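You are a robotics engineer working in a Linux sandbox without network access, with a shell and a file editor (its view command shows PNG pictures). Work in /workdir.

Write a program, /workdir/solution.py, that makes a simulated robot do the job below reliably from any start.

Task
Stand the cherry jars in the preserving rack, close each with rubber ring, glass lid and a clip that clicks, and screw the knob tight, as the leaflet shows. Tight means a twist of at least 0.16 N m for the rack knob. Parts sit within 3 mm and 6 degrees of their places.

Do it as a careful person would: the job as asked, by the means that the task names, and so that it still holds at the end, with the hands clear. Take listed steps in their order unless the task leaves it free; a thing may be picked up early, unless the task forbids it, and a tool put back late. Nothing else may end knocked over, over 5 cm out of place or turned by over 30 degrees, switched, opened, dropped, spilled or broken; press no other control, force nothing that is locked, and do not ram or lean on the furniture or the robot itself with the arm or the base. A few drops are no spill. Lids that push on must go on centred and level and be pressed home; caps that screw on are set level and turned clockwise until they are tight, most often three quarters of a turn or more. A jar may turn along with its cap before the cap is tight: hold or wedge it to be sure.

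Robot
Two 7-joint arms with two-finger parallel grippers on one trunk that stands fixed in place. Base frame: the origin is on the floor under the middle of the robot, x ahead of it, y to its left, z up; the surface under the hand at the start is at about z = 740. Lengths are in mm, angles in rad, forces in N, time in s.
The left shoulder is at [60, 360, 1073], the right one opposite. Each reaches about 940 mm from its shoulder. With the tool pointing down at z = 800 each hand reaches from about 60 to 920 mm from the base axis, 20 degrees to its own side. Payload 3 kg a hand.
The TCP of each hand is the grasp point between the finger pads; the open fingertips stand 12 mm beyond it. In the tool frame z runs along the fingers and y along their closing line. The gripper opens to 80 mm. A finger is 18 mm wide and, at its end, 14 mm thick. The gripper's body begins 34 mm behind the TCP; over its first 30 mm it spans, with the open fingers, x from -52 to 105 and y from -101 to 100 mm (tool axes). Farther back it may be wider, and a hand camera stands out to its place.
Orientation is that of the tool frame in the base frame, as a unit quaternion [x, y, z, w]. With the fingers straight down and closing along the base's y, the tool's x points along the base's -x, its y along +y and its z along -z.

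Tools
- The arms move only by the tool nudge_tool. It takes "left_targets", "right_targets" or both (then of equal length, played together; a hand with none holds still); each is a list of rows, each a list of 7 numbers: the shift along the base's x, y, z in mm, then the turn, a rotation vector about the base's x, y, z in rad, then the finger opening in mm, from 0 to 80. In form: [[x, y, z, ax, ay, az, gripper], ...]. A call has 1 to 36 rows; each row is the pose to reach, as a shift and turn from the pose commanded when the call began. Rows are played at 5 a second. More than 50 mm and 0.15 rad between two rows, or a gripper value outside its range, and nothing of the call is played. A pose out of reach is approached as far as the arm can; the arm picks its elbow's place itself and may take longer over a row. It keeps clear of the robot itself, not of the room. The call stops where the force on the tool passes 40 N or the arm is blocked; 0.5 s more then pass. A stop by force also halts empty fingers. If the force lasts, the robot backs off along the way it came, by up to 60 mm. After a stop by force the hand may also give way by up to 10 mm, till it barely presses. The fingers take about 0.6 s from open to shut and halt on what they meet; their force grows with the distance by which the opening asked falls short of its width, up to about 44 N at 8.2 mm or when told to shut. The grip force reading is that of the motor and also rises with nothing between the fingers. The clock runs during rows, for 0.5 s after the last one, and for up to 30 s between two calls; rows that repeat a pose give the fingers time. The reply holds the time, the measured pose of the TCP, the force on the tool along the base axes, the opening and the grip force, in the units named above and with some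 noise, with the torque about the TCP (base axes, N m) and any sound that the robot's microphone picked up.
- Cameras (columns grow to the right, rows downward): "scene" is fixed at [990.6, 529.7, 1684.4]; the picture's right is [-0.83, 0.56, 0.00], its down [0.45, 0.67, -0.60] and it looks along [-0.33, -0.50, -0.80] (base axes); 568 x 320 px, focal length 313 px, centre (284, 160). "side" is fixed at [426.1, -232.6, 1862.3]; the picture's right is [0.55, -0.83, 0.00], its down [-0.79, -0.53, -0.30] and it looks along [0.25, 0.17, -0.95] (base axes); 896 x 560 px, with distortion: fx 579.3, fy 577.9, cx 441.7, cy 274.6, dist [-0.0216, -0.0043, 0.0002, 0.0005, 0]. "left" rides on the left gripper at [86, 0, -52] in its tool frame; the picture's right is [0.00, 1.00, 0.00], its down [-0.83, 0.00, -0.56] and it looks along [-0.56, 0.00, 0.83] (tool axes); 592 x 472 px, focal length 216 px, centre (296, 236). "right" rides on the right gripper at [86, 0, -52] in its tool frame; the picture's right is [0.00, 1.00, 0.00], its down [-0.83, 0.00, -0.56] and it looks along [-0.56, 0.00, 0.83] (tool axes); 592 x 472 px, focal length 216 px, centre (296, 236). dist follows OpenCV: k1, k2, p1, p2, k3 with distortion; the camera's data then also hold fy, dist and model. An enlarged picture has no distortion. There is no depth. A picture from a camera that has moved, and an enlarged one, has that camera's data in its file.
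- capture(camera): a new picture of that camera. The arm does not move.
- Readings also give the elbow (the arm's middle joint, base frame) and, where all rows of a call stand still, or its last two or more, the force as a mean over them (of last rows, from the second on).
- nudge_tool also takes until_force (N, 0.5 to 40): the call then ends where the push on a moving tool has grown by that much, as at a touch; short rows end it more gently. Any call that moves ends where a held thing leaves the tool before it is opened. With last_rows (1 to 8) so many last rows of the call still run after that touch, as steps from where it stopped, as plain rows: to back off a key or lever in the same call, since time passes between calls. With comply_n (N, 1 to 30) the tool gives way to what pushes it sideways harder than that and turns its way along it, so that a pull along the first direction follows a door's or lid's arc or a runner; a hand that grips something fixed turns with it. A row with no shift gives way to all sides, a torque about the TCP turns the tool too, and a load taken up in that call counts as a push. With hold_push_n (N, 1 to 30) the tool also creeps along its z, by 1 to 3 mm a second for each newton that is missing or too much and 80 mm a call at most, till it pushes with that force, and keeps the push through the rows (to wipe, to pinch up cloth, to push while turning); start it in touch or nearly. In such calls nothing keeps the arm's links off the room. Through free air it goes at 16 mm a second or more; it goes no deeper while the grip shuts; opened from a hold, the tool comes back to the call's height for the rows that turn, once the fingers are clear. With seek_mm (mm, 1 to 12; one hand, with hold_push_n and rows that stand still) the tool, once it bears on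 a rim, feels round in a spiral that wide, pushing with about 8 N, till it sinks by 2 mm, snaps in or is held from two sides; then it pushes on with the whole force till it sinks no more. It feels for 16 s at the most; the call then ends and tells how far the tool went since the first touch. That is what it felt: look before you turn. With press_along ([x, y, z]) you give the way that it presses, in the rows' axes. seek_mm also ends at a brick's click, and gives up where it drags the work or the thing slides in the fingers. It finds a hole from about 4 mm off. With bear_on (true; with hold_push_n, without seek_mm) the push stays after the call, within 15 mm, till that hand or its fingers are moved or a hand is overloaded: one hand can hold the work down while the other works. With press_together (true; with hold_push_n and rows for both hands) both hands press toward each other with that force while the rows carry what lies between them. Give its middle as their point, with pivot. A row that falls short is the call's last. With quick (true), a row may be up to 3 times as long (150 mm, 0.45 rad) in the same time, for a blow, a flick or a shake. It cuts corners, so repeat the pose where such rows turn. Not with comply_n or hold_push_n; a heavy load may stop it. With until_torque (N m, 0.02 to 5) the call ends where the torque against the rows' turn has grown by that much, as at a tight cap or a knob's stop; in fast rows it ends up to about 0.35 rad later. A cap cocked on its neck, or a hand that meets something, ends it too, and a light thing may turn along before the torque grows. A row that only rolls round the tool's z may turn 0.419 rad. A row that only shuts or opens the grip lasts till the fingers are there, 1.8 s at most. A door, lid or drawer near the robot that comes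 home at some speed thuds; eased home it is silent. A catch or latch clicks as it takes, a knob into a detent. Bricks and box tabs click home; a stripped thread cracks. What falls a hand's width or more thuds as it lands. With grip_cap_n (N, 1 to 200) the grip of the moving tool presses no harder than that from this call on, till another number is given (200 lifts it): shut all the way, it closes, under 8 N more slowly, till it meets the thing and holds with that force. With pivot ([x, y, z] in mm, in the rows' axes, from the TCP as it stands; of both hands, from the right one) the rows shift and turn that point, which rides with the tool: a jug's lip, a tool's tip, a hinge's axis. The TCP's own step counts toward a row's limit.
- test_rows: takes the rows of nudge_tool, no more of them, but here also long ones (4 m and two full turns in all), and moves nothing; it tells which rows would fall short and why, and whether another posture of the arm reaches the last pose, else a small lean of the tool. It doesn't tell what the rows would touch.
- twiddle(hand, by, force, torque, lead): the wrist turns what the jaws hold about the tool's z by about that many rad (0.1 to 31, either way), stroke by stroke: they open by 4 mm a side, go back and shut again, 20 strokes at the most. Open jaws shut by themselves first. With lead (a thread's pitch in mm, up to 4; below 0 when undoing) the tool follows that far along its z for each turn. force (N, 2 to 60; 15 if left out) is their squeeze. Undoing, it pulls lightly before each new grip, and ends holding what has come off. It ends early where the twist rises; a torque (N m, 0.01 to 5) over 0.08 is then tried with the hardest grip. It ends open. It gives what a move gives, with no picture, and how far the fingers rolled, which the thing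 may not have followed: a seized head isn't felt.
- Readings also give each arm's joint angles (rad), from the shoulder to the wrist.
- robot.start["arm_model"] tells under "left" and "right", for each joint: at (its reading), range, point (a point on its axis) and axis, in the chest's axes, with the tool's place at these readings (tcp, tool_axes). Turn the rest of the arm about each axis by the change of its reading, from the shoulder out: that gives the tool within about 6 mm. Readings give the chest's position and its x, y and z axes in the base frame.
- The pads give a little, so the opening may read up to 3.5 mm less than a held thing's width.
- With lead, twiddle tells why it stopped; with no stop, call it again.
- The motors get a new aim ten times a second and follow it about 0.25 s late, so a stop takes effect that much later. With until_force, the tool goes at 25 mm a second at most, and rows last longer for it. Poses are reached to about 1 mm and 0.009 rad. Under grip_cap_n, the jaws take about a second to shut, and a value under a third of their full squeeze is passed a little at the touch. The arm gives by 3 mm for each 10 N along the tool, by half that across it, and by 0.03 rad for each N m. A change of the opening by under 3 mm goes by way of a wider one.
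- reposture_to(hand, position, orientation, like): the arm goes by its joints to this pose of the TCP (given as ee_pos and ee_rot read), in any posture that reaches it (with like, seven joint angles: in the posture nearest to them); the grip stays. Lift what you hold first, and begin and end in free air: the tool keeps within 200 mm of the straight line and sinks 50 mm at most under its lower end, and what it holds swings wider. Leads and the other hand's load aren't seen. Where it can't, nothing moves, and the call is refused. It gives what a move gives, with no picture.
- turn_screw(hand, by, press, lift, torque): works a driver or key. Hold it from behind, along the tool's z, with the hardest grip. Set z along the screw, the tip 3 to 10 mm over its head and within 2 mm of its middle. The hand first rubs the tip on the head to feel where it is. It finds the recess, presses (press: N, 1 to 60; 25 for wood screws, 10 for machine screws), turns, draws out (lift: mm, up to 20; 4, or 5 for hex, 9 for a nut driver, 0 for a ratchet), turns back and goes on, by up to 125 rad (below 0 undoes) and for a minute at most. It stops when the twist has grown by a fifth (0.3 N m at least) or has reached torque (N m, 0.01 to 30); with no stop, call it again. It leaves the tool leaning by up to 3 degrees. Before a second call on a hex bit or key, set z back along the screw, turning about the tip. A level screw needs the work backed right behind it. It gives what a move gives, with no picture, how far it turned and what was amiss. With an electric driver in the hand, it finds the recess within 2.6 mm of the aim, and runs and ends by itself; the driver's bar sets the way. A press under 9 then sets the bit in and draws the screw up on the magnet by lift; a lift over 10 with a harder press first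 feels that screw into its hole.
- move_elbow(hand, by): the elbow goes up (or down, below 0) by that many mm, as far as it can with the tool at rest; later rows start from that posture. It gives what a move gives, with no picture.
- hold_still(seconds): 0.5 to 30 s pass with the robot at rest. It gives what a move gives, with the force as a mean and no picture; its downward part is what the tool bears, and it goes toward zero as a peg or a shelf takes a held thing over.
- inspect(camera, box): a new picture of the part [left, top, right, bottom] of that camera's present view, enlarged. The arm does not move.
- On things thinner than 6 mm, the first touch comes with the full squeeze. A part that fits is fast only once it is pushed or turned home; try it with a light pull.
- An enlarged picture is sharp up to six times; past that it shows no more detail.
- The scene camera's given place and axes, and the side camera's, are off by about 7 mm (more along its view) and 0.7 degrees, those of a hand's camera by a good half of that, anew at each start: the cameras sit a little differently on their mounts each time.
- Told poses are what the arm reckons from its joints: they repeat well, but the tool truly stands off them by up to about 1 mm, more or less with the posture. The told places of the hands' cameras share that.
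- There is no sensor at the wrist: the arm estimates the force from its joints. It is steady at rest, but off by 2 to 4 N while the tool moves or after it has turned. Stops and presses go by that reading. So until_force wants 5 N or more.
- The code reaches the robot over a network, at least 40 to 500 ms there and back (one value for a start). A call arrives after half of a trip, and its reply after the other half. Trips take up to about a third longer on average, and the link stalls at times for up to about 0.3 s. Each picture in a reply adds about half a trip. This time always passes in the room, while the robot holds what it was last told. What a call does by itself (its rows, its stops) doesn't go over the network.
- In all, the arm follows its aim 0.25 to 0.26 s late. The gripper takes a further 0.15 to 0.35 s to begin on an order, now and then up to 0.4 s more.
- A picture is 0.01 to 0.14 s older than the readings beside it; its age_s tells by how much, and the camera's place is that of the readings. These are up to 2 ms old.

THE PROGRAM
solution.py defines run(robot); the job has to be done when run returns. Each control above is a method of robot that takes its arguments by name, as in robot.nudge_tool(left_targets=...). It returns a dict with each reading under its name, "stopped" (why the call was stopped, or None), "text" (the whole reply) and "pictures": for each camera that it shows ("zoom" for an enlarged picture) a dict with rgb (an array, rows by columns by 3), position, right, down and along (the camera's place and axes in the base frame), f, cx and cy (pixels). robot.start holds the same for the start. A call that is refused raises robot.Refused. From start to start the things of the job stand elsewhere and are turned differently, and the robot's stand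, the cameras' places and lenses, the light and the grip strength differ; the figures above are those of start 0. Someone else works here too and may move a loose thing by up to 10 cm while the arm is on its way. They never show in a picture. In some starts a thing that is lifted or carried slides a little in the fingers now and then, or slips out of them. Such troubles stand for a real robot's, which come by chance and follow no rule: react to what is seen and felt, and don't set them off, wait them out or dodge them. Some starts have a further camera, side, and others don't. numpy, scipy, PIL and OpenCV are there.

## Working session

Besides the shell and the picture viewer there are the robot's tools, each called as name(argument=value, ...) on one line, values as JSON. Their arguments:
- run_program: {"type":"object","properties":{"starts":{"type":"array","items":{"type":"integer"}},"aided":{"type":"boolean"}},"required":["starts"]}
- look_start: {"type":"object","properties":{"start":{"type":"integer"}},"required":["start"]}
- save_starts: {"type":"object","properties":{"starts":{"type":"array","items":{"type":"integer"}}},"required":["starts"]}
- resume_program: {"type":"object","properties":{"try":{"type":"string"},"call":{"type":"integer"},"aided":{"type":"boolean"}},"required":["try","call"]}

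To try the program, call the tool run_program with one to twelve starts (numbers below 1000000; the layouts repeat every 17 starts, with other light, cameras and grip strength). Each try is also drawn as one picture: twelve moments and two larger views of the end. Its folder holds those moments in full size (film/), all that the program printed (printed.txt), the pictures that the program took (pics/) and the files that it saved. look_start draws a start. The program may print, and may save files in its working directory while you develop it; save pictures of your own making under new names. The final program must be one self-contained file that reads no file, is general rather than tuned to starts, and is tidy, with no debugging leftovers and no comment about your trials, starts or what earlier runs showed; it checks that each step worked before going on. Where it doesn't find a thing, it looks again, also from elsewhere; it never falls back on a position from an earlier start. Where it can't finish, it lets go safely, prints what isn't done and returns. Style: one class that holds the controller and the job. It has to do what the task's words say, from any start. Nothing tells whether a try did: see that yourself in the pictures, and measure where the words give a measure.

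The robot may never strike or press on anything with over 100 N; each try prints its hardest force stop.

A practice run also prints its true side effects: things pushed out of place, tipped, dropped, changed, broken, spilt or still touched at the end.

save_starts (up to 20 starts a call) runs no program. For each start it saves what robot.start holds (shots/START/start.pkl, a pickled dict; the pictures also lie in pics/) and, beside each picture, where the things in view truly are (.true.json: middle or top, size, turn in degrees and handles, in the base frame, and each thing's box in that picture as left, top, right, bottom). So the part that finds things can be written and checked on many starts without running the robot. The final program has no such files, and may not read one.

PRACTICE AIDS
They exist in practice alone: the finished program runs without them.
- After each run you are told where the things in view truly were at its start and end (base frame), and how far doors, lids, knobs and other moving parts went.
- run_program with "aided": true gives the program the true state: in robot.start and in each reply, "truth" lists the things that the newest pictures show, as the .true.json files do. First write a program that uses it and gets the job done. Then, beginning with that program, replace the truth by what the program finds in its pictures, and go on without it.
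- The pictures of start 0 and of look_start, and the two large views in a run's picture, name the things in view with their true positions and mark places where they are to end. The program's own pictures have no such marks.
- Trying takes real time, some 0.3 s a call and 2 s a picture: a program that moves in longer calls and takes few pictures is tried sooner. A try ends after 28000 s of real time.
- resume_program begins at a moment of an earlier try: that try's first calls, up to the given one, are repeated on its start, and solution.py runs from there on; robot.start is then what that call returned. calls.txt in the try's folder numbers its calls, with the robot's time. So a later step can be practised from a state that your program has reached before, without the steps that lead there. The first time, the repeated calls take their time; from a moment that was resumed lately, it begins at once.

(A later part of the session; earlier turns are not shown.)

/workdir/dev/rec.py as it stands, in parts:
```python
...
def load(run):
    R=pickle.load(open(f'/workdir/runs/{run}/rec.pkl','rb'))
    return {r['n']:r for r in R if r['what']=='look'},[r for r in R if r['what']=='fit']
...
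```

run_program(starts=[87,88,89,90,91,92,93,95,99,101,136,154])

```text
start 87: the program ran to its end; ended at 1011 s after 392 calls; force stops 0; side effects: none; picture: runs/028_start87/film.png
truly, at the start (base frame, mm): preserving rack middle [449.0, -79.0, 813.0], turned 77.0 degrees; small cherry jar middle [672.0, 85.0, 780.0], turned 60.0 degrees; rubber jar ring middle [435.0, -299.0, 757.0], turned -8.0 degrees; glass jar lid middle [571.0, -384.0, 746.0], turned 105.0 degrees; small cherry jar middle [393.0, 387.0, 780.0], turned -120.0 degrees; rubber jar ring middle [437.0, -373.0, 757.0], turned 12.0 degrees; glass jar lid middle [756.0, -424.0, 746.0], turned 137.0 degrees; small cherry jar middle [721.0, -89.0, 780.0], turned -99.0 degrees; rubber jar ring middle [440.0, -448.0, 757.0], turned 7.0 degrees; glass jar lid middle [624.0, -222.0, 746.0], turned -83.0 degrees; small cherry jar middle [489.0, 104.0, 780.0], turned 65.0 degrees; rubber jar ring middle [443.0, -525.0, 757.0], turned -13.0 degrees; glass jar lid middle [636.0, -470.0, 746.0], turned -96.0 degrees; spring clip middle [622.0, -10.0, 761.0], turned -5.0 degrees; spring clip middle [472.0, 291.0, 761.0], turned 117.0 degrees; spring clip middle [715.0, 195.0, 761.0], turned 26.0 degrees
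truly, at the end (base frame, mm): preserving rack middle [449.0, -80.0, 813.0], turned 77.0 degrees; small cherry jar middle [395.0, -114.0, 784.0], turned 67.0 degrees; rubber jar ring middle [391.0, -111.0, 817.0], turned 134.0 degrees; glass jar lid middle [484.0, -133.0, 825.0], turned -177.0 degrees; small cherry jar middle [484.0, -134.0, 784.0], turned 137.0 degrees; rubber jar ring middle [488.0, -131.0, 817.0], turned 21.0 degrees; glass jar lid middle [415.0, -23.0, 825.0], turned -135.0 degrees; small cherry jar middle [504.0, -44.0, 784.0], turned -42.0 degrees; rubber jar ring middle [419.0, -21.0, 817.0], turned 18.0 degrees; glass jar lid middle [395.0, -115.0, 825.0], turned -16.0 degrees; small cherry jar middle [415.0, -24.0, 784.0], turned 82.0 degrees; rubber jar ring middle [501.0, -40.0, 817.0], turned 131.0 degrees; glass jar lid middle [503.0, -43.0, 825.0], turned -9.0 degrees; spring clip middle [395.0, -114.0, 826.0], turned -103.0 degrees; spring clip middle [415.0, -24.0, 826.0], turned 77.0 degrees; spring clip middle [504.0, -44.0, 826.0], turned 77.0 degrees

start 88: the program ran to its end; ended at 976 s after 376 calls; force stops 0; side effects: none; picture: runs/028_start88/film.png
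truly, at the start (base frame, mm): preserving rack middle [581.0, 3.0, 813.0], turned -93.0 degrees; small cherry jar middle [527.0, 185.0, 780.0], turned 39.0 degrees; rubber jar ring middle [424.0, -135.0, 757.0], turned -10.0 degrees; glass jar lid middle [574.0, -285.0, 746.0], turned 85.0 degrees; small cherry jar middle [679.0, 221.0, 780.0], turned -164.0 degrees; rubber jar ring middle [423.0, -209.0, 757.0], turned 10.0 degrees; glass jar lid middle [754.0, -146.0, 746.0], turned -10.0 degrees; small cherry jar middle [741.0, 26.0, 780.0], turned 60.0 degrees; rubber jar ring middle [423.0, -284.0, 757.0], turned 5.0 degrees; glass jar lid middle [519.0, -444.0, 746.0], turned -27.0 degrees; small cherry jar middle [411.0, 501.0, 780.0], turned 56.0 degrees; rubber jar ring middle [422.0, -360.0, 757.0], turned -15.0 degrees; glass jar lid middle [716.0, -260.0, 746.0], turned -38.0 degrees; spring clip middle [386.0, 20.0, 761.0], turned -92.0 degrees; spring clip middle [447.0, 185.0, 761.0], turned -101.0 degrees; spring clip middle [702.0, 383.0, 761.0], turned -18.0 degrees
truly, at the end (base frame, mm): preserving rack middle [581.0, 4.0, 813.0], turned -94.0 degrees; small cherry jar middle [538.0, 53.0, 784.0], turned 55.0 degrees; rubber jar ring middle [536.0, -43.0, 817.0], turned -35.0 degrees; glass jar lid middle [624.0, -45.0, 825.0], turned 70.0 degrees; small cherry jar middle [624.0, -45.0, 784.0], turned 113.0 degrees; rubber jar ring middle [628.0, -42.0, 817.0], turned 32.0 degrees; glass jar lid middle [532.0, -40.0, 825.0], turned -34.0 degrees; small cherry jar middle [532.0, -39.0, 784.0], turned 85.0 degrees; rubber jar ring middle [543.0, 56.0, 817.0], turned 28.0 degrees; glass jar lid middle [629.0, 46.0, 825.0], turned -19.0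 degrees; small cherry jar middle [630.0, 46.0, 784.0], turned 33.0 degrees; rubber jar ring middle [626.0, 49.0, 817.0], turned 141.0 degrees; glass jar lid middle [539.0, 53.0, 825.0], turned -53.0 degrees; spring clip middle [532.0, -39.0, 826.0], turned -95.0 degrees; spring clip middle [538.0, 53.0, 826.0], turned -95.0 degrees; spring clip middle [624.0, -45.0, 826.0], turned -95.0 degrees

start 89: the program ran to its end; ended at 959 s after 355 calls; force stops 0; side effects: none; picture: runs/028_start89/film.png
truly, at the start (base frame, mm): preserving rack middle [594.0, -78.0, 813.0], turned -95.0 degrees; small cherry jar middle [796.0, 169.0, 780.0], turned 73.0 degrees; rubber jar ring middle [508.0, -284.0, 757.0], turned -10.0 degrees; glass jar lid middle [750.0, -323.0, 746.0], turned -137.0 degrees; small cherry jar middle [647.0, 98.0, 780.0], turned 11.0 degrees; rubber jar ring middle [508.0, -357.0, 757.0], turned 10.0 degrees; glass jar lid middle [782.0, -195.0, 746.0], turned -3.0 degrees; small cherry jar middle [431.0, -14.0, 780.0], turned -114.0 degrees; rubber jar ring middle [508.0, -433.0, 757.0], turned 5.0 degrees; glass jar lid middle [653.0, -248.0, 746.0], turned -76.0 degrees; small cherry jar middle [503.0, 129.0, 780.0], turned -57.0 degrees; rubber jar ring middle [508.0, -509.0, 757.0], turned -15.0 degrees; glass jar lid middle [659.0, -497.0, 746.0], turned -145.0 degrees; spring clip middle [686.0, 245.0, 761.0], turned -5.0 degrees; spring clip middle [572.0, 232.0, 761.0], turned -134.0 degrees; spring clip middle [458.0, 279.0, 761.0], turned 92.0 degrees
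truly, at the end (base frame, mm): preserving rack middle [594.0, -78.0, 813.0], turned -95.0 degrees; small cherry jar middle [644.0, -36.0, 784.0], turned 78.0 degrees; rubber jar ring middle [541.0, -116.0, 817.0], turned 141.0 degrees; glass jar lid middle [553.0, -29.0, 825.0], turned -142.0 degrees; small cherry jar middle [545.0, -120.0, 784.0], turned 46.0 degrees; rubber jar ring middle [642.0, -124.0, 817.0], turned 29.0 degrees; glass jar lid middle [637.0, -126.0, 825.0], turned -17.0 degrees; small cherry jar middle [553.0, -28.0, 784.0], turned -68.0 degrees; rubber jar ring middle [556.0, -25.0, 817.0], turned 26.0 degrees; glass jar lid middle [544.0, -119.0, 825.0], turned -131.0 degrees; small cherry jar middle [637.0, -127.0, 784.0], turned -120.0 degrees; rubber jar ring middle [641.0, -33.0, 817.0], turned 139.0 degrees; glass jar lid middle [645.0, -35.0, 825.0], turned -139.0 degrees; spring clip middle [637.0, -127.0, 826.0], turned 86.0 degrees; spring clip middle [545.0, -120.0, 826.0], turned -95.0 degrees; spring clip middle [553.0, -28.0, 826.0], turned 85.0 degrees

start 90: the program ran to its end; ended at 1199 s after 476 calls; force stops 0; side effects: none; picture: runs/028_start90/film.png
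truly, at the start (base frame, mm): preserving rack middle [523.0, 4.0, 813.0], turned -83.0 degrees; small cherry jar middle [591.0, 287.0, 780.0], turned -79.0 degrees; rubber jar ring middle [383.0, -174.0, 757.0], turned -15.0 degrees; glass jar lid middle [701.0, 54.0, 746.0], turned -35.0 degrees; small cherry jar middle [491.0, 421.0, 780.0], turned -19.0 degrees; rubber jar ring middle [377.0, -247.0, 757.0], turned 5.0 degrees; glass jar lid middle [484.0, -174.0, 746.0], turned -177.0 degrees; small cherry jar middle [427.0, 235.0, 780.0], turned 132.0 degrees; rubber jar ring middle [370.0, -322.0, 757.0], turned 0.0 degrees; glass jar lid middle [627.0, -246.0, 746.0], turned -141.0 degrees; small cherry jar middle [338.0, 315.0, 780.0], turned -99.0 degrees; rubber jar ring middle [363.0, -398.0, 757.0], turned -20.0 degrees; glass jar lid middle [568.0, -339.0, 746.0], turned -39.0 degrees; spring clip middle [613.0, 192.0, 761.0], turned -76.0 degrees; spring clip middle [456.0, 325.0, 761.0], turned 41.0 degrees; spring clip middle [633.0, 391.0, 761.0], turned -157.0 degrees
truly, at the end (base frame, mm): preserving rack middle [523.0, 3.0, 813.0], turned -83.0 degrees; small cherry jar middle [563.0, 55.0, 784.0], turned -142.0 degrees; rubber jar ring middle [474.0, 45.0, 817.0], turned 46.0 degrees; glass jar lid middle [471.0, 41.0, 825.0], turned -57.0 degrees; small cherry jar middle [575.0, -36.0, 784.0], turned -22.0 degrees; rubber jar ring middle [567.0, 58.0, 817.0], turned 41.0 degrees; glass jar lid middle [484.0, -48.0, 825.0], turned 150.0 degrees; small cherry jar middle [472.0, 42.0, 784.0], turned 94.0 degrees; rubber jar ring middle [487.0, -44.0, 817.0], turned 39.0 degrees; glass jar lid middle [575.0, -36.0, 825.0], turned -144.0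 degrees; small cherry jar middle [484.0, -48.0, 784.0], turned -81.0 degrees; rubber jar ring middle [571.0, -33.0, 817.0], turned 151.0 degrees; glass jar lid middle [564.0, 56.0, 825.0], turned -32.0 degrees; spring clip middle [472.0, 42.0, 826.0], turned -83.0 degrees; spring clip middle [563.0, 55.0, 826.0], turned 97.0 degrees; spring clip middle [484.0, -48.0, 826.0], turned -83.0 degrees

start 91: the program ran to its end; ended at 1066 s after 383 calls; force stops 0; side effects: none; picture: runs/028_start91/film.png
truly, at the start (base frame, mm): preserving rack middle [695.0, -104.0, 813.0], turned -90.0 degrees; small cherry jar middle [468.0, -97.0, 780.0], turned -72.0 degrees; rubber jar ring middle [498.0, -231.0, 757.0], turned -20.0 degrees; glass jar lid middle [653.0, -414.0, 746.0], turned -53.0 degrees; small cherry jar middle [566.0, 157.0, 780.0], turned 158.0 degrees; rubber jar ring middle [486.0, -303.0, 757.0], turned 0.0 degrees; glass jar lid middle [695.0, -574.0, 746.0], turned 148.0 degrees; small cherry jar middle [726.0, 157.0, 780.0], turned -111.0 degrees; rubber jar ring middle [473.0, -377.0, 757.0], turned -5.0 degrees; glass jar lid middle [771.0, -264.0, 746.0], turned -150.0 degrees; small cherry jar middle [620.0, 66.0, 780.0], turned 24.0 degrees; rubber jar ring middle [460.0, -453.0, 757.0], turned -25.0 degrees; glass jar lid middle [470.0, -604.0, 746.0], turned -83.0 degrees; spring clip middle [444.0, 107.0, 761.0], turned 115.0 degrees; spring clip middle [629.0, 256.0, 761.0], turned -78.0 degrees; spring clip middle [552.0, 240.0, 761.0], turned 146.0 degrees
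truly, at the end (base frame, mm): preserving rack middle [694.0, -104.0, 813.0], turned -90.0 degrees; small cherry jar middle [741.0, -59.0, 784.0], turned -102.0 degrees; rubber jar ring middle [652.0, -61.0, 817.0], turned -28.0 degrees; glass jar lid middle [648.0, -59.0, 825.0], turned -13.0 degrees; small cherry jar middle [741.0, -151.0, 784.0], turned 178.0 degrees; rubber jar ring middle [654.0, -148.0, 817.0], turned 28.0 degrees; glass jar lid middle [742.0, -151.0, 825.0], turned 167.0 degrees; small cherry jar middle [649.0, -151.0, 784.0], turned -91.0 degrees; rubber jar ring middle [745.0, -148.0, 817.0], turned 31.0 degrees; glass jar lid middle [650.0, -150.0, 825.0], turned -120.0 degrees; small cherry jar middle [648.0, -59.0, 784.0], turned 54.0 degrees; rubber jar ring middle [738.0, -55.0, 817.0], turned 143.0 degrees; glass jar lid middle [741.0, -58.0, 825.0], turned -54.0 degrees; spring clip middle [649.0, -151.0, 826.0], turned 90.0 degrees; spring clip middle [648.0, -59.0, 826.0], turned -90.0 degrees; spring clip middle [741.0, -151.0, 826.0], turned 90.0 degrees

start 92: the program ran to its end; ended at 1052 s after 402 calls; force stops 0; side effects: none; picture: runs/028_start92/film.png
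truly, at the start (base frame, mm): preserving rack middle [607.0, -101.0, 813.0], turned -91.0 degrees; small cherry jar middle [721.0, 236.0, 780.0], turned -119.0 degrees; rubber jar ring middle [517.0, -283.0, 757.0], turned -6.0 degrees; glass jar lid middle [627.0, -381.0, 746.0], turned -176.0 degrees; small cherry jar middle [741.0, 70.0, 780.0], turned 85.0 degrees; rubber jar ring middle [521.0, -357.0, 757.0], turned 14.0 degrees; glass jar lid middle [767.0, -423.0, 746.0], turned -97.0 degrees; small cherry jar middle [450.0, -63.0, 780.0], turned -171.0 degrees; rubber jar ring middle [526.0, -432.0, 757.0], turned 9.0 degrees; glass jar lid middle [662.0, -525.0, 746.0], turned -102.0 degrees; small cherry jar middle [595.0, 345.0, 780.0], turned 178.0 degrees; rubber jar ring middle [531.0, -508.0, 757.0], turned -11.0 degrees; glass jar lid middle [695.0, -279.0, 746.0], turned 117.0 degrees; spring clip middle [612.0, 211.0, 761.0], turned -60.0 degrees; spring clip middle [521.0, 86.0, 761.0], turned 21.0 degrees; spring clip middle [436.0, 294.0, 761.0], turned 41.0 degrees
truly, at the end (base frame, mm): preserving rack middle [607.0, -101.0, 813.0], turned -91.0 degrees; small cherry jar middle [654.0, -56.0, 784.0], turned -110.0 degrees; rubber jar ring middle [560.0, -52.0, 817.0], turned 146.0 degrees; glass jar lid middle [654.0, -55.0, 825.0], turned -176.0 degrees; small cherry jar middle [652.0, -149.0, 784.0], turned 13.0 degrees; rubber jar ring middle [659.0, -53.0, 817.0], turned 33.0 degrees; glass jar lid middle [563.0, -54.0, 825.0], turned -88.0 degrees; small cherry jar middle [560.0, -146.0, 784.0], turned -133.0 degrees; rubber jar ring middle [564.0, -143.0, 817.0], turned 30.0 degrees; glass jar lid middle [651.0, -149.0,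 825.0], turned -83.0 degrees; small cherry jar middle [563.0, -54.0, 784.0], turned 171.0 degrees; rubber jar ring middle [648.0, -146.0, 817.0], turned 142.0 degrees; glass jar lid middle [561.0, -145.0, 825.0], turned 137.0 degrees; spring clip middle [654.0, -56.0, 826.0], turned -91.0 degrees; spring clip middle [563.0, -54.0, 826.0], turned 89.0 degrees; spring clip middle [560.0, -146.0, 826.0], turned 89.0 degrees

start 93: the program ran to its end; ended at 1030 s after 362 calls; force stops 0; side effects: none; picture: runs/028_start93/film.png
truly, at the start (base frame, mm): preserving rack middle [554.0, -172.0, 813.0], turned -88.0 degrees; small cherry jar middle [735.0, 75.0, 780.0], turned -122.0 degrees; rubber jar ring middle [458.0, -351.0, 757.0], turned -15.0 degrees; glass jar lid middle [685.0, -444.0, 746.0], turned -54.0 degrees; small cherry jar middle [747.0, -24.0, 780.0], turned 65.0 degrees; rubber jar ring middle [453.0, -424.0, 757.0], turned 5.0 degrees; glass jar lid middle [767.0, -564.0, 746.0], turned 23.0 degrees; small cherry jar middle [717.0, -122.0, 780.0], turned 88.0 degrees; rubber jar ring middle [447.0, -499.0, 757.0], turned 0.0 degrees; glass jar lid middle [423.0, 8.0, 746.0], turned -45.0 degrees; small cherry jar middle [627.0, 12.0, 780.0], turned 7.0 degrees; rubber jar ring middle [441.0, -576.0, 757.0], turned -20.0 degrees; glass jar lid middle [554.0, -416.0, 746.0], turned 77.0 degrees; spring clip middle [388.0, 227.0, 761.0], turned 65.0 degrees; spring clip middle [541.0, 35.0, 761.0], turned 52.0 degrees; spring clip middle [454.0, 124.0, 761.0], turned 107.0 degrees
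truly, at the end (base frame, mm): preserving rack middle [554.0, -172.0, 813.0], turned -89.0 degrees; small cherry jar middle [600.0, -125.0, 784.0], turned 178.0 degrees; rubber jar ring middle [507.0, -216.0, 817.0], turned 149.0 degrees; glass jar lid middle [603.0, -216.0, 825.0], turned -42.0 degrees; small cherry jar middle [508.0, -127.0, 784.0], turned 7.0 degrees; rubber jar ring middle [604.0, -122.0, 817.0], turned 35.0 degrees; glass jar lid middle [511.0, -218.0, 825.0], turned 44.0 degrees; small cherry jar middle [602.0, -217.0, 784.0], turned 60.0 degrees; rubber jar ring middle [512.0, -124.0, 817.0], turned 33.0 degrees; glass jar lid middle [508.0, -126.0, 825.0], turned -94.0 degrees; small cherry jar middle [510.0, -219.0, 784.0], turned 57.0 degrees; rubber jar ring middle [599.0, -213.0, 817.0], turned 146.0 degrees; glass jar lid middle [600.0, -125.0, 825.0], turned 88.0 degrees; spring clip middle [510.0, -219.0, 826.0], turned 91.0 degrees; spring clip middle [508.0, -127.0, 826.0], turned 92.0 degrees; spring clip middle [602.0, -217.0, 826.0], turned 92.0 degrees

start 95: the program ran to its end; ended at 955 s after 372 calls; force stops 0; side effects: none; picture: runs/028_start95/film.png
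truly, at the start (base frame, mm): preserving rack middle [618.0, -150.0, 813.0], turned -90.0 degrees; small cherry jar middle [527.0, 232.0, 780.0], turned -180.0 degrees; rubber jar ring middle [474.0, -334.0, 757.0], turned 1.0 degrees; glass jar lid middle [640.0, -603.0, 746.0], turned -113.0 degrees; small cherry jar middle [650.0, 89.0, 780.0], turned 177.0 degrees; rubber jar ring middle [488.0, -406.0, 757.0], turned 21.0 degrees; glass jar lid middle [777.0, -223.0, 746.0], turned -4.0 degrees; small cherry jar middle [781.0, -108.0, 780.0], turned -75.0 degrees; rubber jar ring middle [502.0, -481.0, 757.0], turned 16.0 degrees; glass jar lid middle [442.0, -177.0, 746.0], turned -41.0 degrees; small cherry jar middle [736.0, 17.0, 780.0], turned 176.0 degrees; rubber jar ring middle [516.0, -556.0, 757.0], turned -4.0 degrees; glass jar lid middle [808.0, -517.0, 746.0], turned 97.0 degrees; spring clip middle [453.0, 7.0, 761.0], turned 94.0 degrees; spring clip middle [522.0, -18.0, 761.0], turned -166.0 degrees; spring clip middle [473.0, 354.0, 761.0], turned -115.0 degrees
truly, at the end (base frame, mm): preserving rack middle [618.0, -150.0, 813.0], turned -90.0 degrees; small cherry jar middle [665.0, -105.0, 784.0], turned -140.0 degrees; rubber jar ring middle [660.0, -102.0, 817.0], turned 146.0 degrees; glass jar lid middle [664.0, -196.0, 825.0], turned -95.0 degrees; small cherry jar middle [573.0, -196.0, 784.0], turned 168.0 degrees; rubber jar ring middle [577.0, -194.0, 817.0], turned 29.0 degrees; glass jar lid middle [665.0, -104.0, 825.0], turned -34.0 degrees; small cherry jar middle [665.0, -196.0, 784.0], turned -65.0 degrees; rubber jar ring middle [570.0, -106.0, 817.0], turned -150.0 degrees; glass jar lid middle [574.0, -104.0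, 825.0], turned -71.0 degrees; small cherry jar middle [573.0, -104.0, 784.0], turned 146.0 degrees; rubber jar ring middle [661.0, -193.0, 817.0], turned 143.0 degrees; glass jar lid middle [574.0, -196.0, 825.0], turned 107.0 degrees; spring clip middle [665.0, -196.0, 826.0], turned 89.0 degrees; spring clip middle [573.0, -104.0, 826.0], turned -90.0 degrees; spring clip middle [665.0, -105.0, 826.0], turned -90.0 degrees

start 99: the program ran to its end; ended at 1204 s after 419 calls; force stops 0; side effects: none; picture: runs/028_start99/film.png
truly, at the start (base frame, mm): preserving rack middle [534.0, 23.0, 813.0], turned 15.0 degrees; small cherry jar middle [349.0, 170.0, 780.0], turned -74.0 degrees; rubber jar ring middle [371.0, -232.0, 757.0], turned -9.0 degrees; glass jar lid middle [650.0, -162.0, 746.0], turned -55.0 degrees; small cherry jar middle [650.0, 208.0, 780.0], turned -101.0 degrees; rubber jar ring middle [372.0, -305.0, 757.0], turned 11.0 degrees; glass jar lid middle [495.0, -194.0, 746.0], turned 87.0 degrees; small cherry jar middle [340.0, 75.0, 780.0], turned 68.0 degrees; rubber jar ring middle [374.0, -380.0, 757.0], turned 6.0 degrees; glass jar lid middle [607.0, -282.0, 746.0], turned 180.0 degrees; small cherry jar middle [471.0, 340.0, 780.0], turned -164.0 degrees; rubber jar ring middle [375.0, -457.0, 757.0], turned -14.0 degrees; glass jar lid middle [473.0, -388.0, 746.0], turned -113.0 degrees; spring clip middle [446.0, 181.0, 761.0], turned -159.0 degrees; spring clip middle [472.0, 252.0, 761.0], turned -54.0 degrees; spring clip middle [339.0, 474.0, 761.0], turned 120.0 degrees
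truly, at the end (base frame, mm): preserving rack middle [534.0, 23.0, 813.0], turned 15.0 degrees; small cherry jar middle [478.0, 55.0, 784.0], turned -120.0 degrees; rubber jar ring middle [572.0, 78.0, 817.0], turned -19.0 degrees; glass jar lid middle [650.0, -162.0, 746.0], turned -55.0 degrees; small cherry jar middle [590.0, -9.0, 784.0], turned -167.0 degrees; rubber jar ring middle [505.0, -31.0, 817.0], turned 49.0 degrees; glass jar lid middle [495.0, -194.0, 746.0], turned 87.0 degrees; small cherry jar middle [502.0, -33.0, 784.0], turned 137.0 degrees; rubber jar ring middle [520.0, 67.0, 784.0], turned 165.0 degrees; glass jar lid middle [607.0, -282.0, 746.0], turned 180.0 degrees; small cherry jar middle [567.0, 79.0, 784.0], turned 90.0 degrees; rubber jar ring middle [586.0, -7.0, 817.0], turned 159.0 degrees; glass jar lid middle [473.0, -388.0, 746.0], turned -113.0 degrees; spring clip middle [559.0, 194.0, 761.0], turned -40.0 degrees; spring clip middle [472.0, 252.0, 761.0], turned -54.0 degrees; spring clip middle [339.0, 474.0, 761.0], turned 120.0 degrees
Not done:
1 x ring, 4 x lid, 4 x clip, 1 x knob
no loose ring is in sight

start 101: the program ran to its end; ended at 1113 s after 402 calls; force stops 0; side effects: none; picture: runs/028_start101/film.png
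truly, at the start (base frame, mm): preserving rack middle [668.0, -50.0, 813.0], turned -90.0 degrees; small cherry jar middle [700.0, 162.0, 780.0], turned -128.0 degrees; rubber jar ring middle [557.0, -283.0, 757.0], turned -15.0 degrees; glass jar lid middle [697.0, -232.0, 746.0], turned -50.0 degrees; small cherry jar middle [830.0, 38.0, 780.0], turned -64.0 degrees; rubber jar ring middle [551.0, -356.0, 757.0], turned 5.0 degrees; glass jar lid middle [823.0, -153.0, 746.0], turned -146.0 degrees; small cherry jar middle [658.0, 352.0, 780.0], turned -155.0 degrees; rubber jar ring middle [545.0, -431.0, 757.0], turned 0.0 degrees; glass jar lid middle [722.0, -333.0, 746.0], turned -177.0 degrees; small cherry jar middle [516.0, 52.0, 780.0], turned -21.0 degrees; rubber jar ring middle [538.0, -507.0, 757.0], turned -20.0 degrees; glass jar lid middle [664.0, -523.0, 746.0], turned 2.0 degrees; spring clip middle [569.0, 208.0, 761.0], turned 61.0 degrees; spring clip middle [792.0, 154.0, 761.0], turned 162.0 degrees; spring clip middle [880.0, 177.0, 761.0], turned 58.0 degrees
truly, at the end (base frame, mm): preserving rack middle [668.0, -50.0, 813.0], turned -90.0 degrees; small cherry jar middle [622.0, -4.0, 784.0], turned -107.0 degrees; rubber jar ring middle [618.0, -1.0, 817.0], turned 147.0 degrees; glass jar lid middle [623.0, -96.0, 825.0], turned -80.0 degrees; small cherry jar middle [623.0, -96.0, 784.0], turned -134.0 degrees; rubber jar ring middle [717.0, -2.0, 817.0], turned 33.0 degrees; glass jar lid middle [622.0, -3.0, 825.0], turned -156.0 degrees; small cherry jar middle [714.0, -5.0, 784.0], turned 115.0 degrees; rubber jar ring middle [627.0, -94.0, 817.0], turned 30.0 degrees; glass jar lid middle [714.0, -6.0, 825.0], turned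 -165.0 degrees; small cherry jar middle [715.0, -96.0, 784.0], turned -61.0 degrees; rubber jar ring middle [711.0, -93.0, 817.0], turned 145.0 degrees; glass jar lid middle [714.0, -95.0, 825.0], turned 23.0 degrees; spring clip middle [715.0, -96.0, 826.0], turned 90.0 degrees; spring clip middle [622.0, -4.0, 826.0], turned 90.0 degrees; spring clip middle [623.0, -96.0, 826.0], turned 90.0 degrees

start 136: the program ran to its end; ended at 1049 s after 409 calls; force stops 0; side effects: none; picture: runs/028_start136/film.png
truly, at the start (base frame, mm): preserving rack middle [697.0, 10.0, 813.0], turned -91.0 degrees; small cherry jar middle [534.0, 75.0, 780.0], turned -2.0 degrees; rubber jar ring middle [554.0, -222.0, 757.0], turned -13.0 degrees; glass jar lid middle [883.0, -150.0, 746.0], turned -10.0 degrees; small cherry jar middle [774.0, 397.0, 780.0], turned 148.0 degrees; rubber jar ring middle [550.0, -296.0, 757.0], turned 7.0 degrees; glass jar lid middle [666.0, -482.0, 746.0], turned -80.0 degrees; small cherry jar middle [627.0, 491.0, 780.0], turned 169.0 degrees; rubber jar ring middle [545.0, -371.0, 757.0], turned 2.0 degrees; glass jar lid middle [846.0, -319.0, 746.0], turned 149.0 degrees; small cherry jar middle [817.0, 266.0, 780.0], turned 169.0 degrees; rubber jar ring middle [541.0, -447.0, 757.0], turned -18.0 degrees; glass jar lid middle [688.0, -305.0, 746.0], turned -59.0 degrees; spring clip middle [529.0, -57.0, 761.0], turned 132.0 degrees; spring clip middle [713.0, 189.0, 761.0], turned -170.0 degrees; spring clip middle [841.0, 158.0, 761.0], turned -120.0 degrees
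truly, at the end (base frame, mm): preserving rack middle [697.0, 10.0, 813.0], turned -91.0 degrees; small cherry jar middle [651.0, -35.0, 784.0], turned 27.0 degrees; rubber jar ring middle [749.0, 53.0, 817.0], turned -35.0 degrees; glass jar lid middle [745.0, 55.0, 825.0], turned 8.0 degrees; small cherry jar middle [743.0, -37.0, 784.0], turned 66.0 degrees; rubber jar ring middle [747.0, -33.0, 817.0], turned 32.0 degrees; glass jar lid middle [743.0, -36.0, 825.0], turned -72.0 degrees; small cherry jar middle [745.0, 55.0, 784.0], turned 156.0 degrees; rubber jar ring middle [655.0, -33.0, 817.0], turned 29.0 degrees; glass jar lid middle [651.0, -35.0, 825.0], turned 148.0 degrees; small cherry jar middle [653.0, 57.0, 784.0], turned 177.0 degrees; rubber jar ring middle [650.0, 61.0, 817.0], turned 146.0 degrees; glass jar lid middle [654.0, 58.0, 825.0], turned -61.0 degrees; spring clip middle [651.0, -35.0, 826.0], turned 88.0 degrees; spring clip middle [653.0, 57.0, 826.0], turned -91.0 degrees; spring clip middle [745.0, 55.0, 826.0], turned -91.0 degrees

start 154: the program ran to its end; ended at 1323 s after 482 calls; force stops 0; side effects: none; picture: runs/028_start154/film.png
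truly, at the start (base frame, mm): preserving rack middle [804.0, -71.0, 813.0], turned -67.0 degrees; small cherry jar middle [908.0, 297.0, 780.0], turned 97.0 degrees; rubber jar ring middle [565.0, -188.0, 757.0], turned -11.0 degrees; glass jar lid middle [897.0, -365.0, 746.0], turned 165.0 degrees; small cherry jar middle [644.0, 128.0, 780.0], turned -180.0 degrees; rubber jar ring middle [563.0, -261.0, 757.0], turned 9.0 degrees; glass jar lid middle [873.0, -271.0, 746.0], turned 49.0 degrees; small cherry jar middle [695.0, 306.0, 780.0], turned 77.0 degrees; rubber jar ring middle [562.0, -337.0, 757.0], turned 4.0 degrees; glass jar lid middle [622.0, 9.0, 746.0], turned -12.0 degrees; small cherry jar middle [592.0, 226.0, 780.0], turned -130.0 degrees; rubber jar ring middle [560.0, -413.0, 757.0], turned -16.0 degrees; glass jar lid middle [727.0, -301.0, 746.0], turned -67.0 degrees; spring clip middle [512.0, 287.0, 761.0], turned 127.0 degrees; spring clip middle [853.0, 201.0, 761.0], turned -74.0 degrees; spring clip middle [612.0, 395.0, 761.0], turned 83.0 degrees
truly, at the end (base frame, mm): preserving rack middle [739.0, -77.0, 813.0], turned -67.0 degrees; small cherry jar middle [715.0, -137.0, 784.0], turned 61.0 degrees; rubber jar ring middle [684.0, -54.0, 817.0], turned -8.0 degrees; glass jar lid middle [680.0, -54.0, 825.0], turned 139.0 degrees; small cherry jar middle [800.0, -102.0, 784.0], turned 132.0 degrees; rubber jar ring middle [797.0, -105.0, 817.0], turned -123.0 degrees; glass jar lid middle [715.0, -136.0, 825.0], turned 74.0 degrees; small cherry jar middle [762.0, -17.0, 784.0], turned 32.0 degrees; rubber jar ring middle [760.0, -22.0, 817.0], turned -125.0 degrees; glass jar lid middle [762.0, -18.0, 825.0],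 turned 20.0 degrees; small cherry jar middle [679.0, -54.0, 784.0], turned 173.0 degrees; rubber jar ring middle [720.0, -138.0, 817.0], turned -11.0 degrees; glass jar lid middle [800.0, -102.0, 825.0], turned -43.0 degrees; spring clip middle [800.0, -102.0, 826.0], turned 113.0 degrees; spring clip middle [715.0, -137.0, 826.0], turned -67.0 degrees; spring clip middle [679.0, -54.0, 826.0], turned 113.0 degrees
```

```bash
cd /workdir/runs; for d in 028_start*; do echo $d caps $(grep -c capture $d/calls.txt) tw $(grep -c twiddle $d/calls.txt) printed $(wc -c < $d/printed.txt); done; ls 028_start99; grep -n "capture\|inspect" 028_start99/calls.txt | awk '{printf "%s:%s:%s ", $1,$2,substr($4,1,3)}' | cut -d: -f1- | head -c 2500; ls 028_start99/pics | head -100 | tr '\n' ' '
```

```text
028_start101 caps 6 tw 3 printed 0
028_start136 caps 6 tw 3 printed 0
028_start154 caps 12 tw 3 printed 0
028_start87 caps 6 tw 3 printed 0
028_start88 caps 12 tw 3 printed 0
028_start89 caps 6 tw 3 printed 0
028_start90 caps 12 tw 3 printed 0
028_start91 caps 12 tw 3 printed 0
028_start92 caps 12 tw 3 printed 0
028_start93 caps 6 tw 3 printed 0
028_start95 caps 6 tw 3 printed 0
028_start99 caps 90 tw 0 printed 74
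calls.txt
film
film.png
pics
printed.txt
solution.py
7:7:12.9:ins 9:9:15.3:ins 10:10:16.9:cap 12:12:19.6:cap 14:14:22.2:cap 18:18:30.8:ins 20:20:33.0:ins 21:21:34.5:cap 23:23:37.2:cap 25:25:40.6:cap 29:29:85.7:ins 37:37:107.9:ins 46:46:138.2:ins 53:53:152.2:ins 55:55:159.6:ins 56:56:161.0:ins 62:62:174.8:ins 66:66:186.2:ins 73:73:201.2:ins 75:75:208.7:ins 76:76:210.2:ins 82:82:223.8:ins 86:86:233.4:ins 93:93:247.1:ins 95:95:254.6:ins 96:96:256.0:ins 102:102:269.6:ins 106:106:279.1:ins 113:113:292.5:ins 115:115:299.9:ins 116:116:301.4:ins 122:122:314.8:ins 127:127:331.5:ins 136:136:351.7:ins 137:137:354.0:ins 143:143:365.2:ins 147:147:378.6:ins 156:156:399.6:ins 158:158:406.8:ins 160:160:414.1:ins 163:163:424.5:cap 165:165:427.3:cap 167:167:430.0:cap 170:170:435.7:cap 172:172:438.4:cap 174:174:441.2:cap 177:177:481.8:ins 185:185:498.2:ins 186:186:500.3:ins 192:192:511.2:ins 196:196:524.6:ins 204:204:541.8:ins 205:205:543.7:ins 225:225:577.4:ins 226:226:579.5:ins 242:242:606.5:ins 245:245:613.7:cap 247:247:616.4:cap 249:249:619.1:cap 252:252:625.0:cap 254:254:627.8:cap 256:256:630.5:cap 258:258:658.4:cap 260:260:661.0:cap 262:262:663.9:cap 265:265:669.8:cap 267:267:672.5:cap 269:269:675.1:cap 271:271:700.7:cap 273:273:703.5:cap 275:275:706.3:cap 278:278:711.9:cap 280:280:714.7:cap 282:282:717.4:cap 284:284:742.4:cap 286:286:745.3:cap 288:288:748.0:cap 291:291:753.9:cap 293:293:756.7:cap 295:295:759.5:cap 297:297:786.2:cap 299:299:788.9:cap 301:301:791.5:cap 304:304:798.1:cap 306:306:800.8:cap 308:308:804.2:cap 310:310:832.9:cap 312:312:835.8:cap 314:314:838.4:cap 317:317:844.7:cap 319:319:847.4:cap 321:321:850.2:cap 323:323:878.6:cap 325:325:881.4:cap 327:327:884.0:cap 331:331:891.7:cap 333:333:894.6:cap 335:335:897.2:cap 337:337:924.3:cap 339:339:927.1:cap 341:341:929.9:cap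 344:344:936.4:cap 346:346:939.3:cap 348:348:942.0:cap 350:350:968.2:cap 352:352:970.8:cap 354:354:973.4:cap 357:357:979.4:cap 359:359:982.2:cap 361:361:984.8:cap 363:363:1012.9:cap 365:365:1015.5:cap 367:367:1018.3:cap 371:371:1026.3:cap 373:373:1029.1:cap 375:375:1031.7:cap 377:377:1058.5:cap 379:379:1061.3:cap 381:381:1064.0:cap 385:385:1071.7:cap 387:387:1075.2:cap 389:389:1078.0:cap 391:391:1105.7:cap 393:393:1108.5:cap 395:395:1111.1:cap 398:398:1117.4:cap 400:400:1120.0:cap 402:402:1122.7:cap 404:404:1151.9:cap 406:406:1155.2:cap 408:408:1157.9:cap 411:411:1164.2:cap 413:413:1166.8:cap 415:415:1169.6:cap 
000_left.json 000_left.png 000_right.json 000_right.png 000_scene.json 000_scene.png 000_side.json 000_side.png 009_zoom.json 009_zoom.png 011_zoom.json 011_zoom.png 012_right.json 012_right.png 015_right.json 015_right.png 017_right.json 017_right.png 022_zoom.json 022_zoom.png 025_zoom.json 025_zoom.png 026_left.json 026_left.png 028_left.json 028_left.png 031_left.json 031_left.png 037_zoom.json 037_zoom.png 048_zoom.json 048_zoom.png 060_zoom.json 060_zoom.png 069_zoom.json 069_zoom.png 072_zoom.json 072_zoom.png 073_zoom.json 073_zoom.png 080_zoom.json 080_zoom.png 085_zoom.json 085_zoom.png 093_zoom.json 093_zoom.png 096_zoom.json 096_zoom.png 097_zoom.json 097_zoom.png 104_zoom.json 104_zoom.png 109_zoom.json 109_zoom.png 117_zoom.json 117_zoom.png 119_zoom.json 119_zoom.png 120_zoom.json 120_zoom.png 127_zoom.json 127_zoom.png 132_zoom.json 132_zoom.png 140_zoom.json 140_zoom.png 142_zoom.json 142_zoom.png 143_zoom.json 143_zoom.png 150_zoom.json 150_zoom.png 156_zoom.json 156_zoom.png 166_zoom.json 166_zoom.png 167_zoom.json 167_zoom.png 174_zoom.json 174_zoom.png 178_zoom.json 178_zoom.png 188_zoom.json 188_zoom.png 191_zoom.json 191_zoom.png 193_zoom.json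 193_zoom.png 196_right.json 196_right.png 198_right.json 198_right.png 201_right.json 201_right.png 204_left.json 204_left.png 206_left.json 206_left.png 208_left.json 208_left.png 
```

View /workdir/runs/028_start99/film.png

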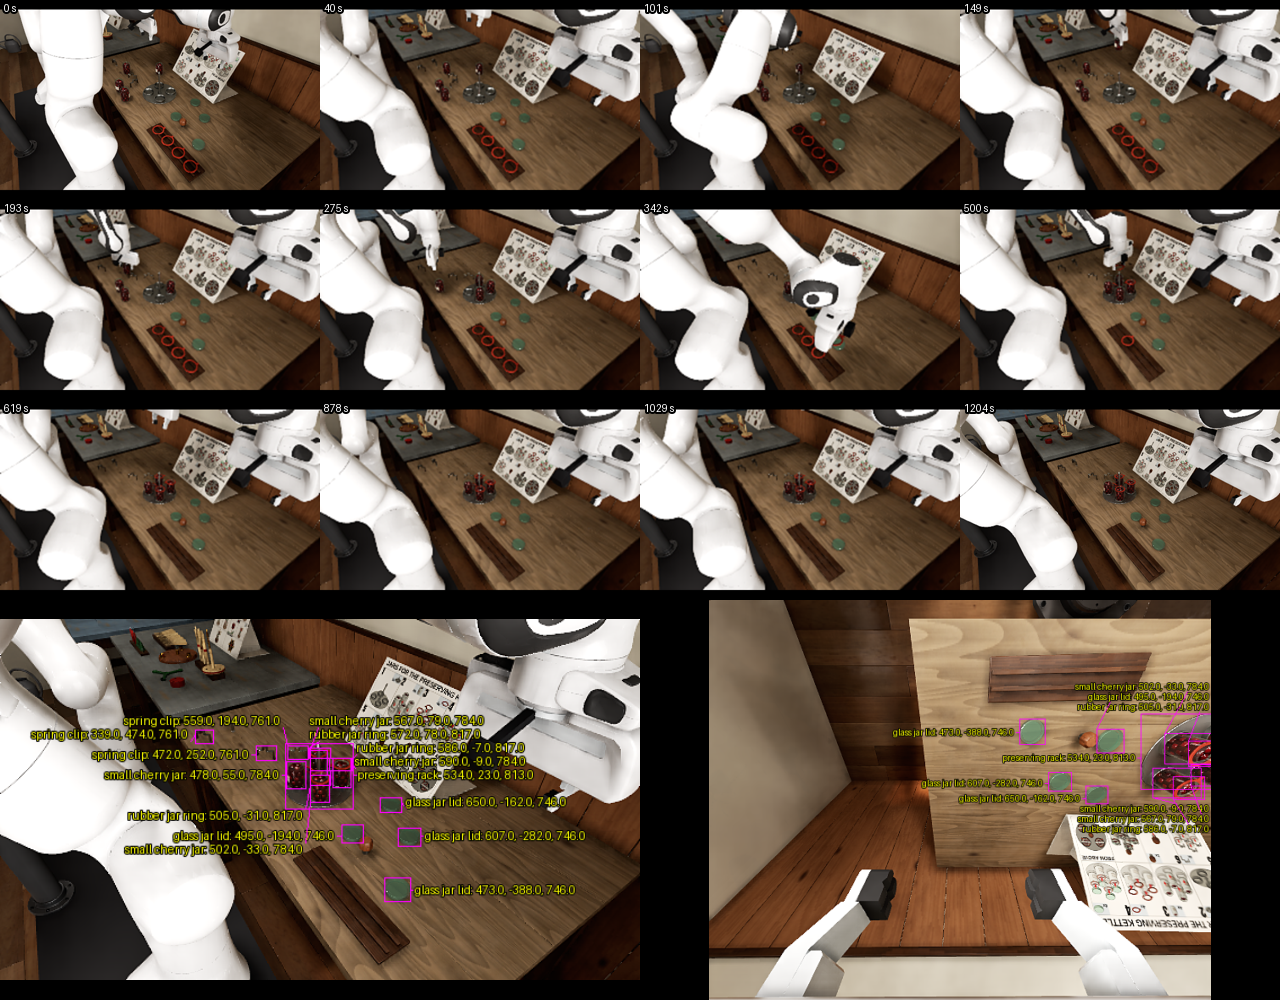

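```bash
cd /workdir/runs/028_start99; sed -n 196,246p calls.txt | awk '{printf "%s:%s:%s ", $1,$2,substr($4,1,3)}'; echo; ls pics/*.png | sed -n 48,70p | xargs -n1 basename | tr '\n' ' '
python3 - <<'E'
import glob,cv2,numpy as np,os
fs=sorted(glob.glob('pics/*.png'))
z=[f for f in fs if 'zoom' in f][-6:]
nxt=[f for f in fs if f>z[-1]][:6]
ims=[]
for f in z+nxt:
    im=cv2.resize(cv2.imread(f),(480,382)); cv2.putText(im,os.path.basename(f),(4,16),0,.55,(0,255,255),1); ims.append(im)
cv2.imwrite('/tmp/m.png',np.vstack([np.hstack(ims[i:i+4]) for i in (0,4,8)]))
E
```

```text
196:524.6:ins 197:526.4:nud 198:527.6:nud 199:530.6:nud 200:533.8:nud 201:535.9:nud 202:538.9:nud 203:541.5:nud 204:541.8:ins 205:543.7:ins 206:547.3:nud 207:548.6:nud 208:550.7:nud 209:552.1:nud 210:554.0:nud 211:555.4:nud 212:557.3:nud 213:558.6:nud 214:560.7:nud 215:562.1:nud 216:564.1:nud 217:565.5:nud 218:567.4:nud 219:568.8:nud 220:570.7:nud 221:572.1:nud 222:574.0:nud 223:575.2:nud 224:577.1:nud 225:577.4:ins 226:579.5:ins 227:582.7:nud 228:584.0:nud 229:586.0:nud 230:587.3:nud 231:589.2:nud 232:590.5:nud 233:592.5:nud 234:593.8:nud 235:595.6:nud 236:597.0:nud 237:599.0:nud 238:600.3:nud 239:602.7:nud 240:604.3:nud 241:606.2:nud 242:606.5:ins 243:609.9:nud 244:613.4:nud 245:613.7:cap 246:616.1:nud 
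204_left.png 206_left.png 208_left.png 212_zoom.png 220_zoom.png 221_zoom.png 228_zoom.png 232_zoom.png 241_zoom.png 242_zoom.png 263_zoom.png 264_zoom.png 281_zoom.png 284_left.png 286_left.png 289_left.png 292_right.png 294_right.png 296_right.png 299_right.png 301_right.png 303_right.png 306_left.png 
```

View /tmp/m.png

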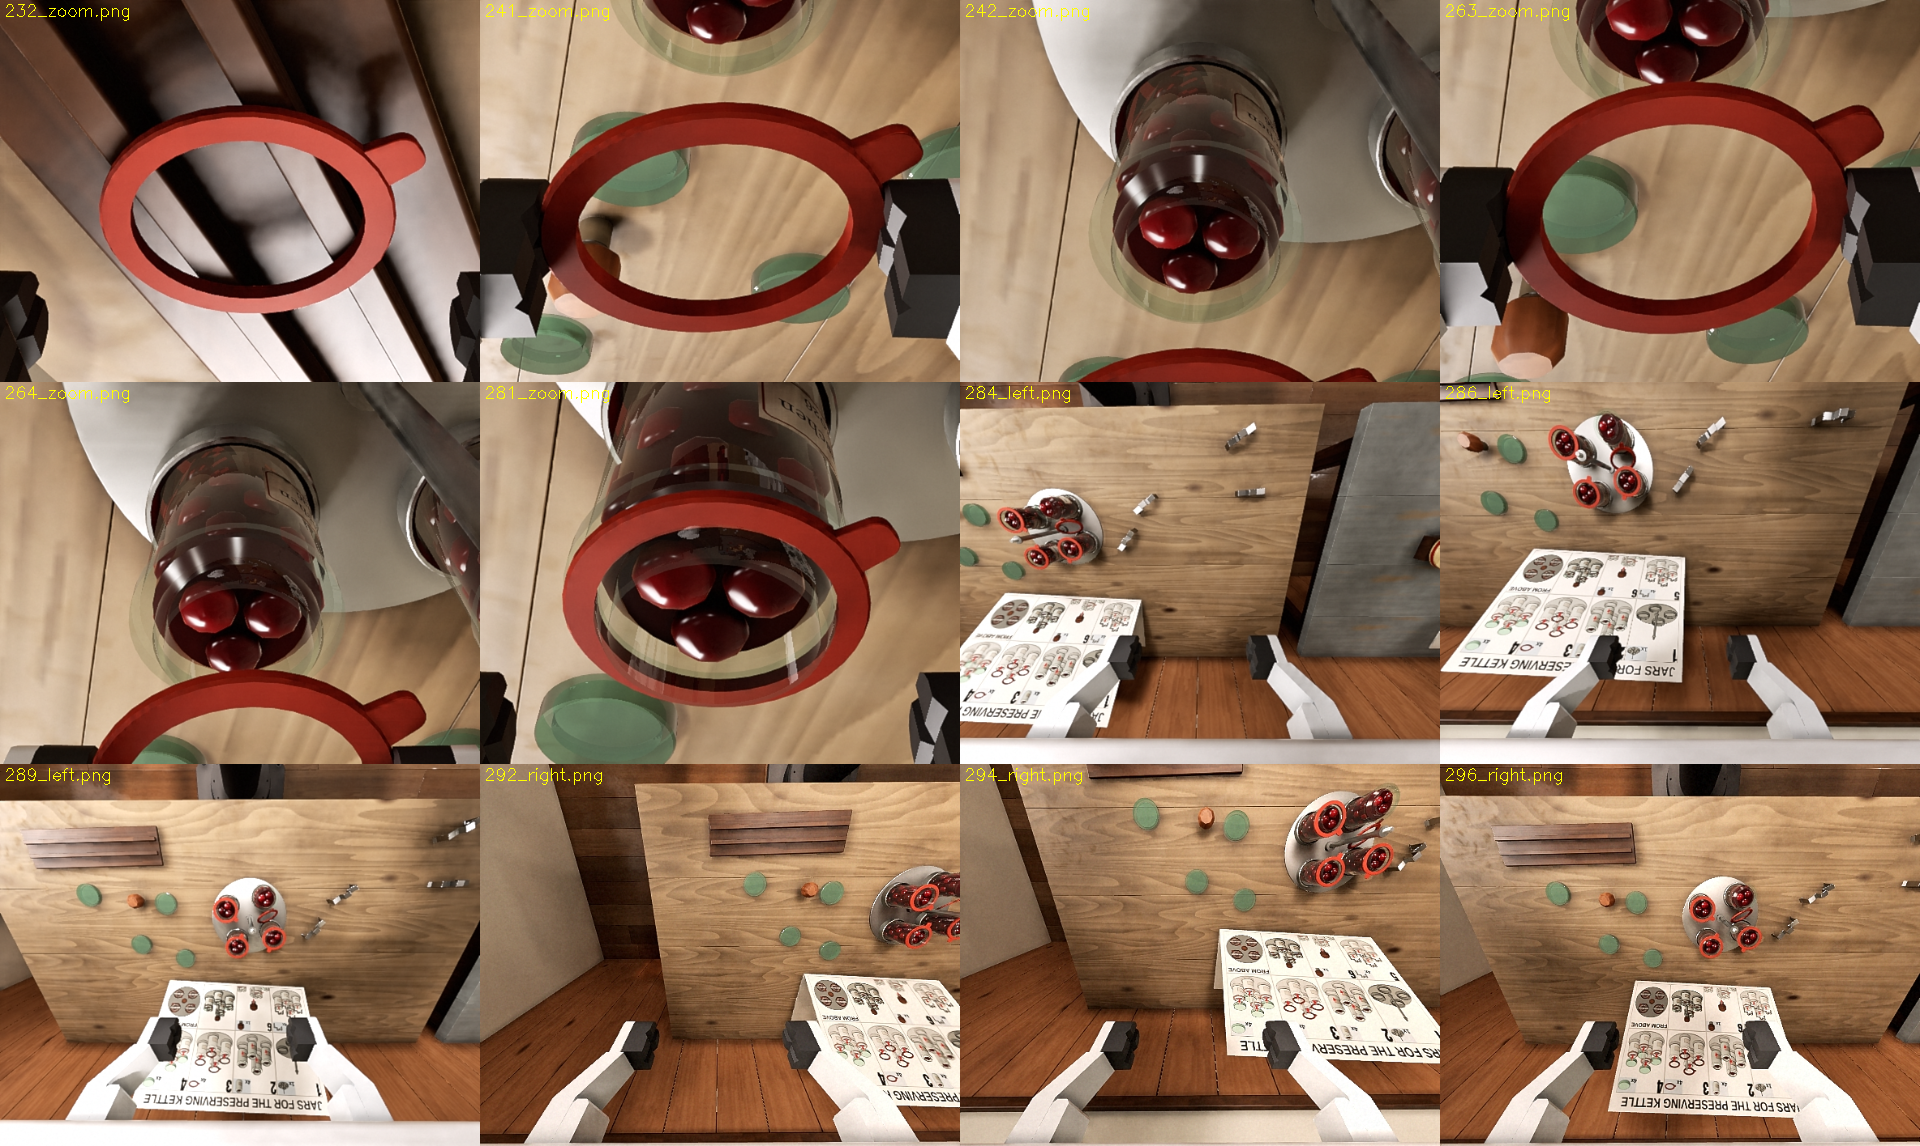

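```bash
cd /workdir/runs/028_start99; sed -n 122,196p calls.txt | awk '{printf "%s:%s:%s ", $1,$2,substr($4,1,3)}'; echo
python3 - <<'E'
import glob,cv2,numpy as np,os,json
fs=['156_zoom','166_zoom','167_zoom','174_zoom','178_zoom','188_zoom','191_zoom','193_zoom','212_zoom','220_zoom','221_zoom','228_zoom']
ims=[]
for f in fs:
    im=cv2.resize(cv2.imread(f'pics/{f}.png'),(480,382)); cv2.putText(im,f,(4,16),0,.55,(0,255,255),1); ims.append(im)
    j=json.load(open(f'pics/{f}.json')); print(f, j['position'], j.get('f'))
cv2.imwrite('/tmp/m.png',np.vstack([np.hstack(ims[i:i+4]) for i in (0,4,8)]))
E
```

```text
122:314.8:ins 123:317.7:nud 124:321.3:nud 125:324.5:nud 126:331.2:nud 127:331.5:ins 128:333.4:nud 129:334.6:nud 130:337.7:nud 131:339.8:nud 132:342.0:nud 133:345.4:nud 134:348.9:nud 135:351.4:nud 136:351.7:ins 137:354.0:ins 138:357.8:nud 139:359.1:nud 140:361.5:nud 141:363.0:nud 142:364.8:nud 143:365.2:ins 144:368.5:nud 145:371.5:nud 146:378.3:nud 147:378.6:ins 148:380.4:nud 149:381.6:nud 150:384.6:nud 151:386.9:nud 152:389.3:nud 153:393.7:nud 154:395.3:nud 155:399.3:nud 156:399.6:ins 157:406.4:nud 158:406.8:ins 159:413.8:nud 160:414.1:ins 161:420.0:nud 162:424.3:nud 163:424.5:cap 164:426.9:nud 165:427.3:cap 166:429.7:nud 167:430.0:cap 168:433.9:nud 169:435.5:nud 170:435.7:cap 171:438.1:nud 172:438.4:cap 173:441.0:nud 174:441.2:cap 175:474.7:nud 176:481.4:nud 177:481.8:ins 178:483.6:nud 179:484.8:nud 180:487.8:nud 181:490.0:nud 182:492.1:nud 183:495.3:nud 184:497.9:nud 185:498.2:ins 186:500.3:ins 187:504.0:nud 188:505.4:nud 189:507.7:nud 190:509.1:nud 191:510.9:nud 192:511.2:ins 193:514.5:nud 194:517.6:nud 195:524.4:nud 196:524.6:ins 
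156_zoom [339.4, -375.2, 837.2] 714.2
166_zoom [615.4, -91.7, 937.9] 709.2
167_zoom [615.4, -91.7, 938.0] 690.1
174_zoom [614.2, -93.4, 901.6] 767.9
178_zoom [335.8, -459.6, 837.2] 707.7
188_zoom [589.2, -4.2, 901.7] 767.0
191_zoom [590.1, -5.2, 927.9] 920.1
193_zoom [589.4, -4.8, 958.0] 1008.6
212_zoom [332.0, -151.0, 836.6] 756.5
220_zoom [546.5, 164.7, 938.5] 773.7
221_zoom [546.5, 164.7, 938.6] 719.2
228_zoom [545.9, 164.1, 900.6] 817.0
```

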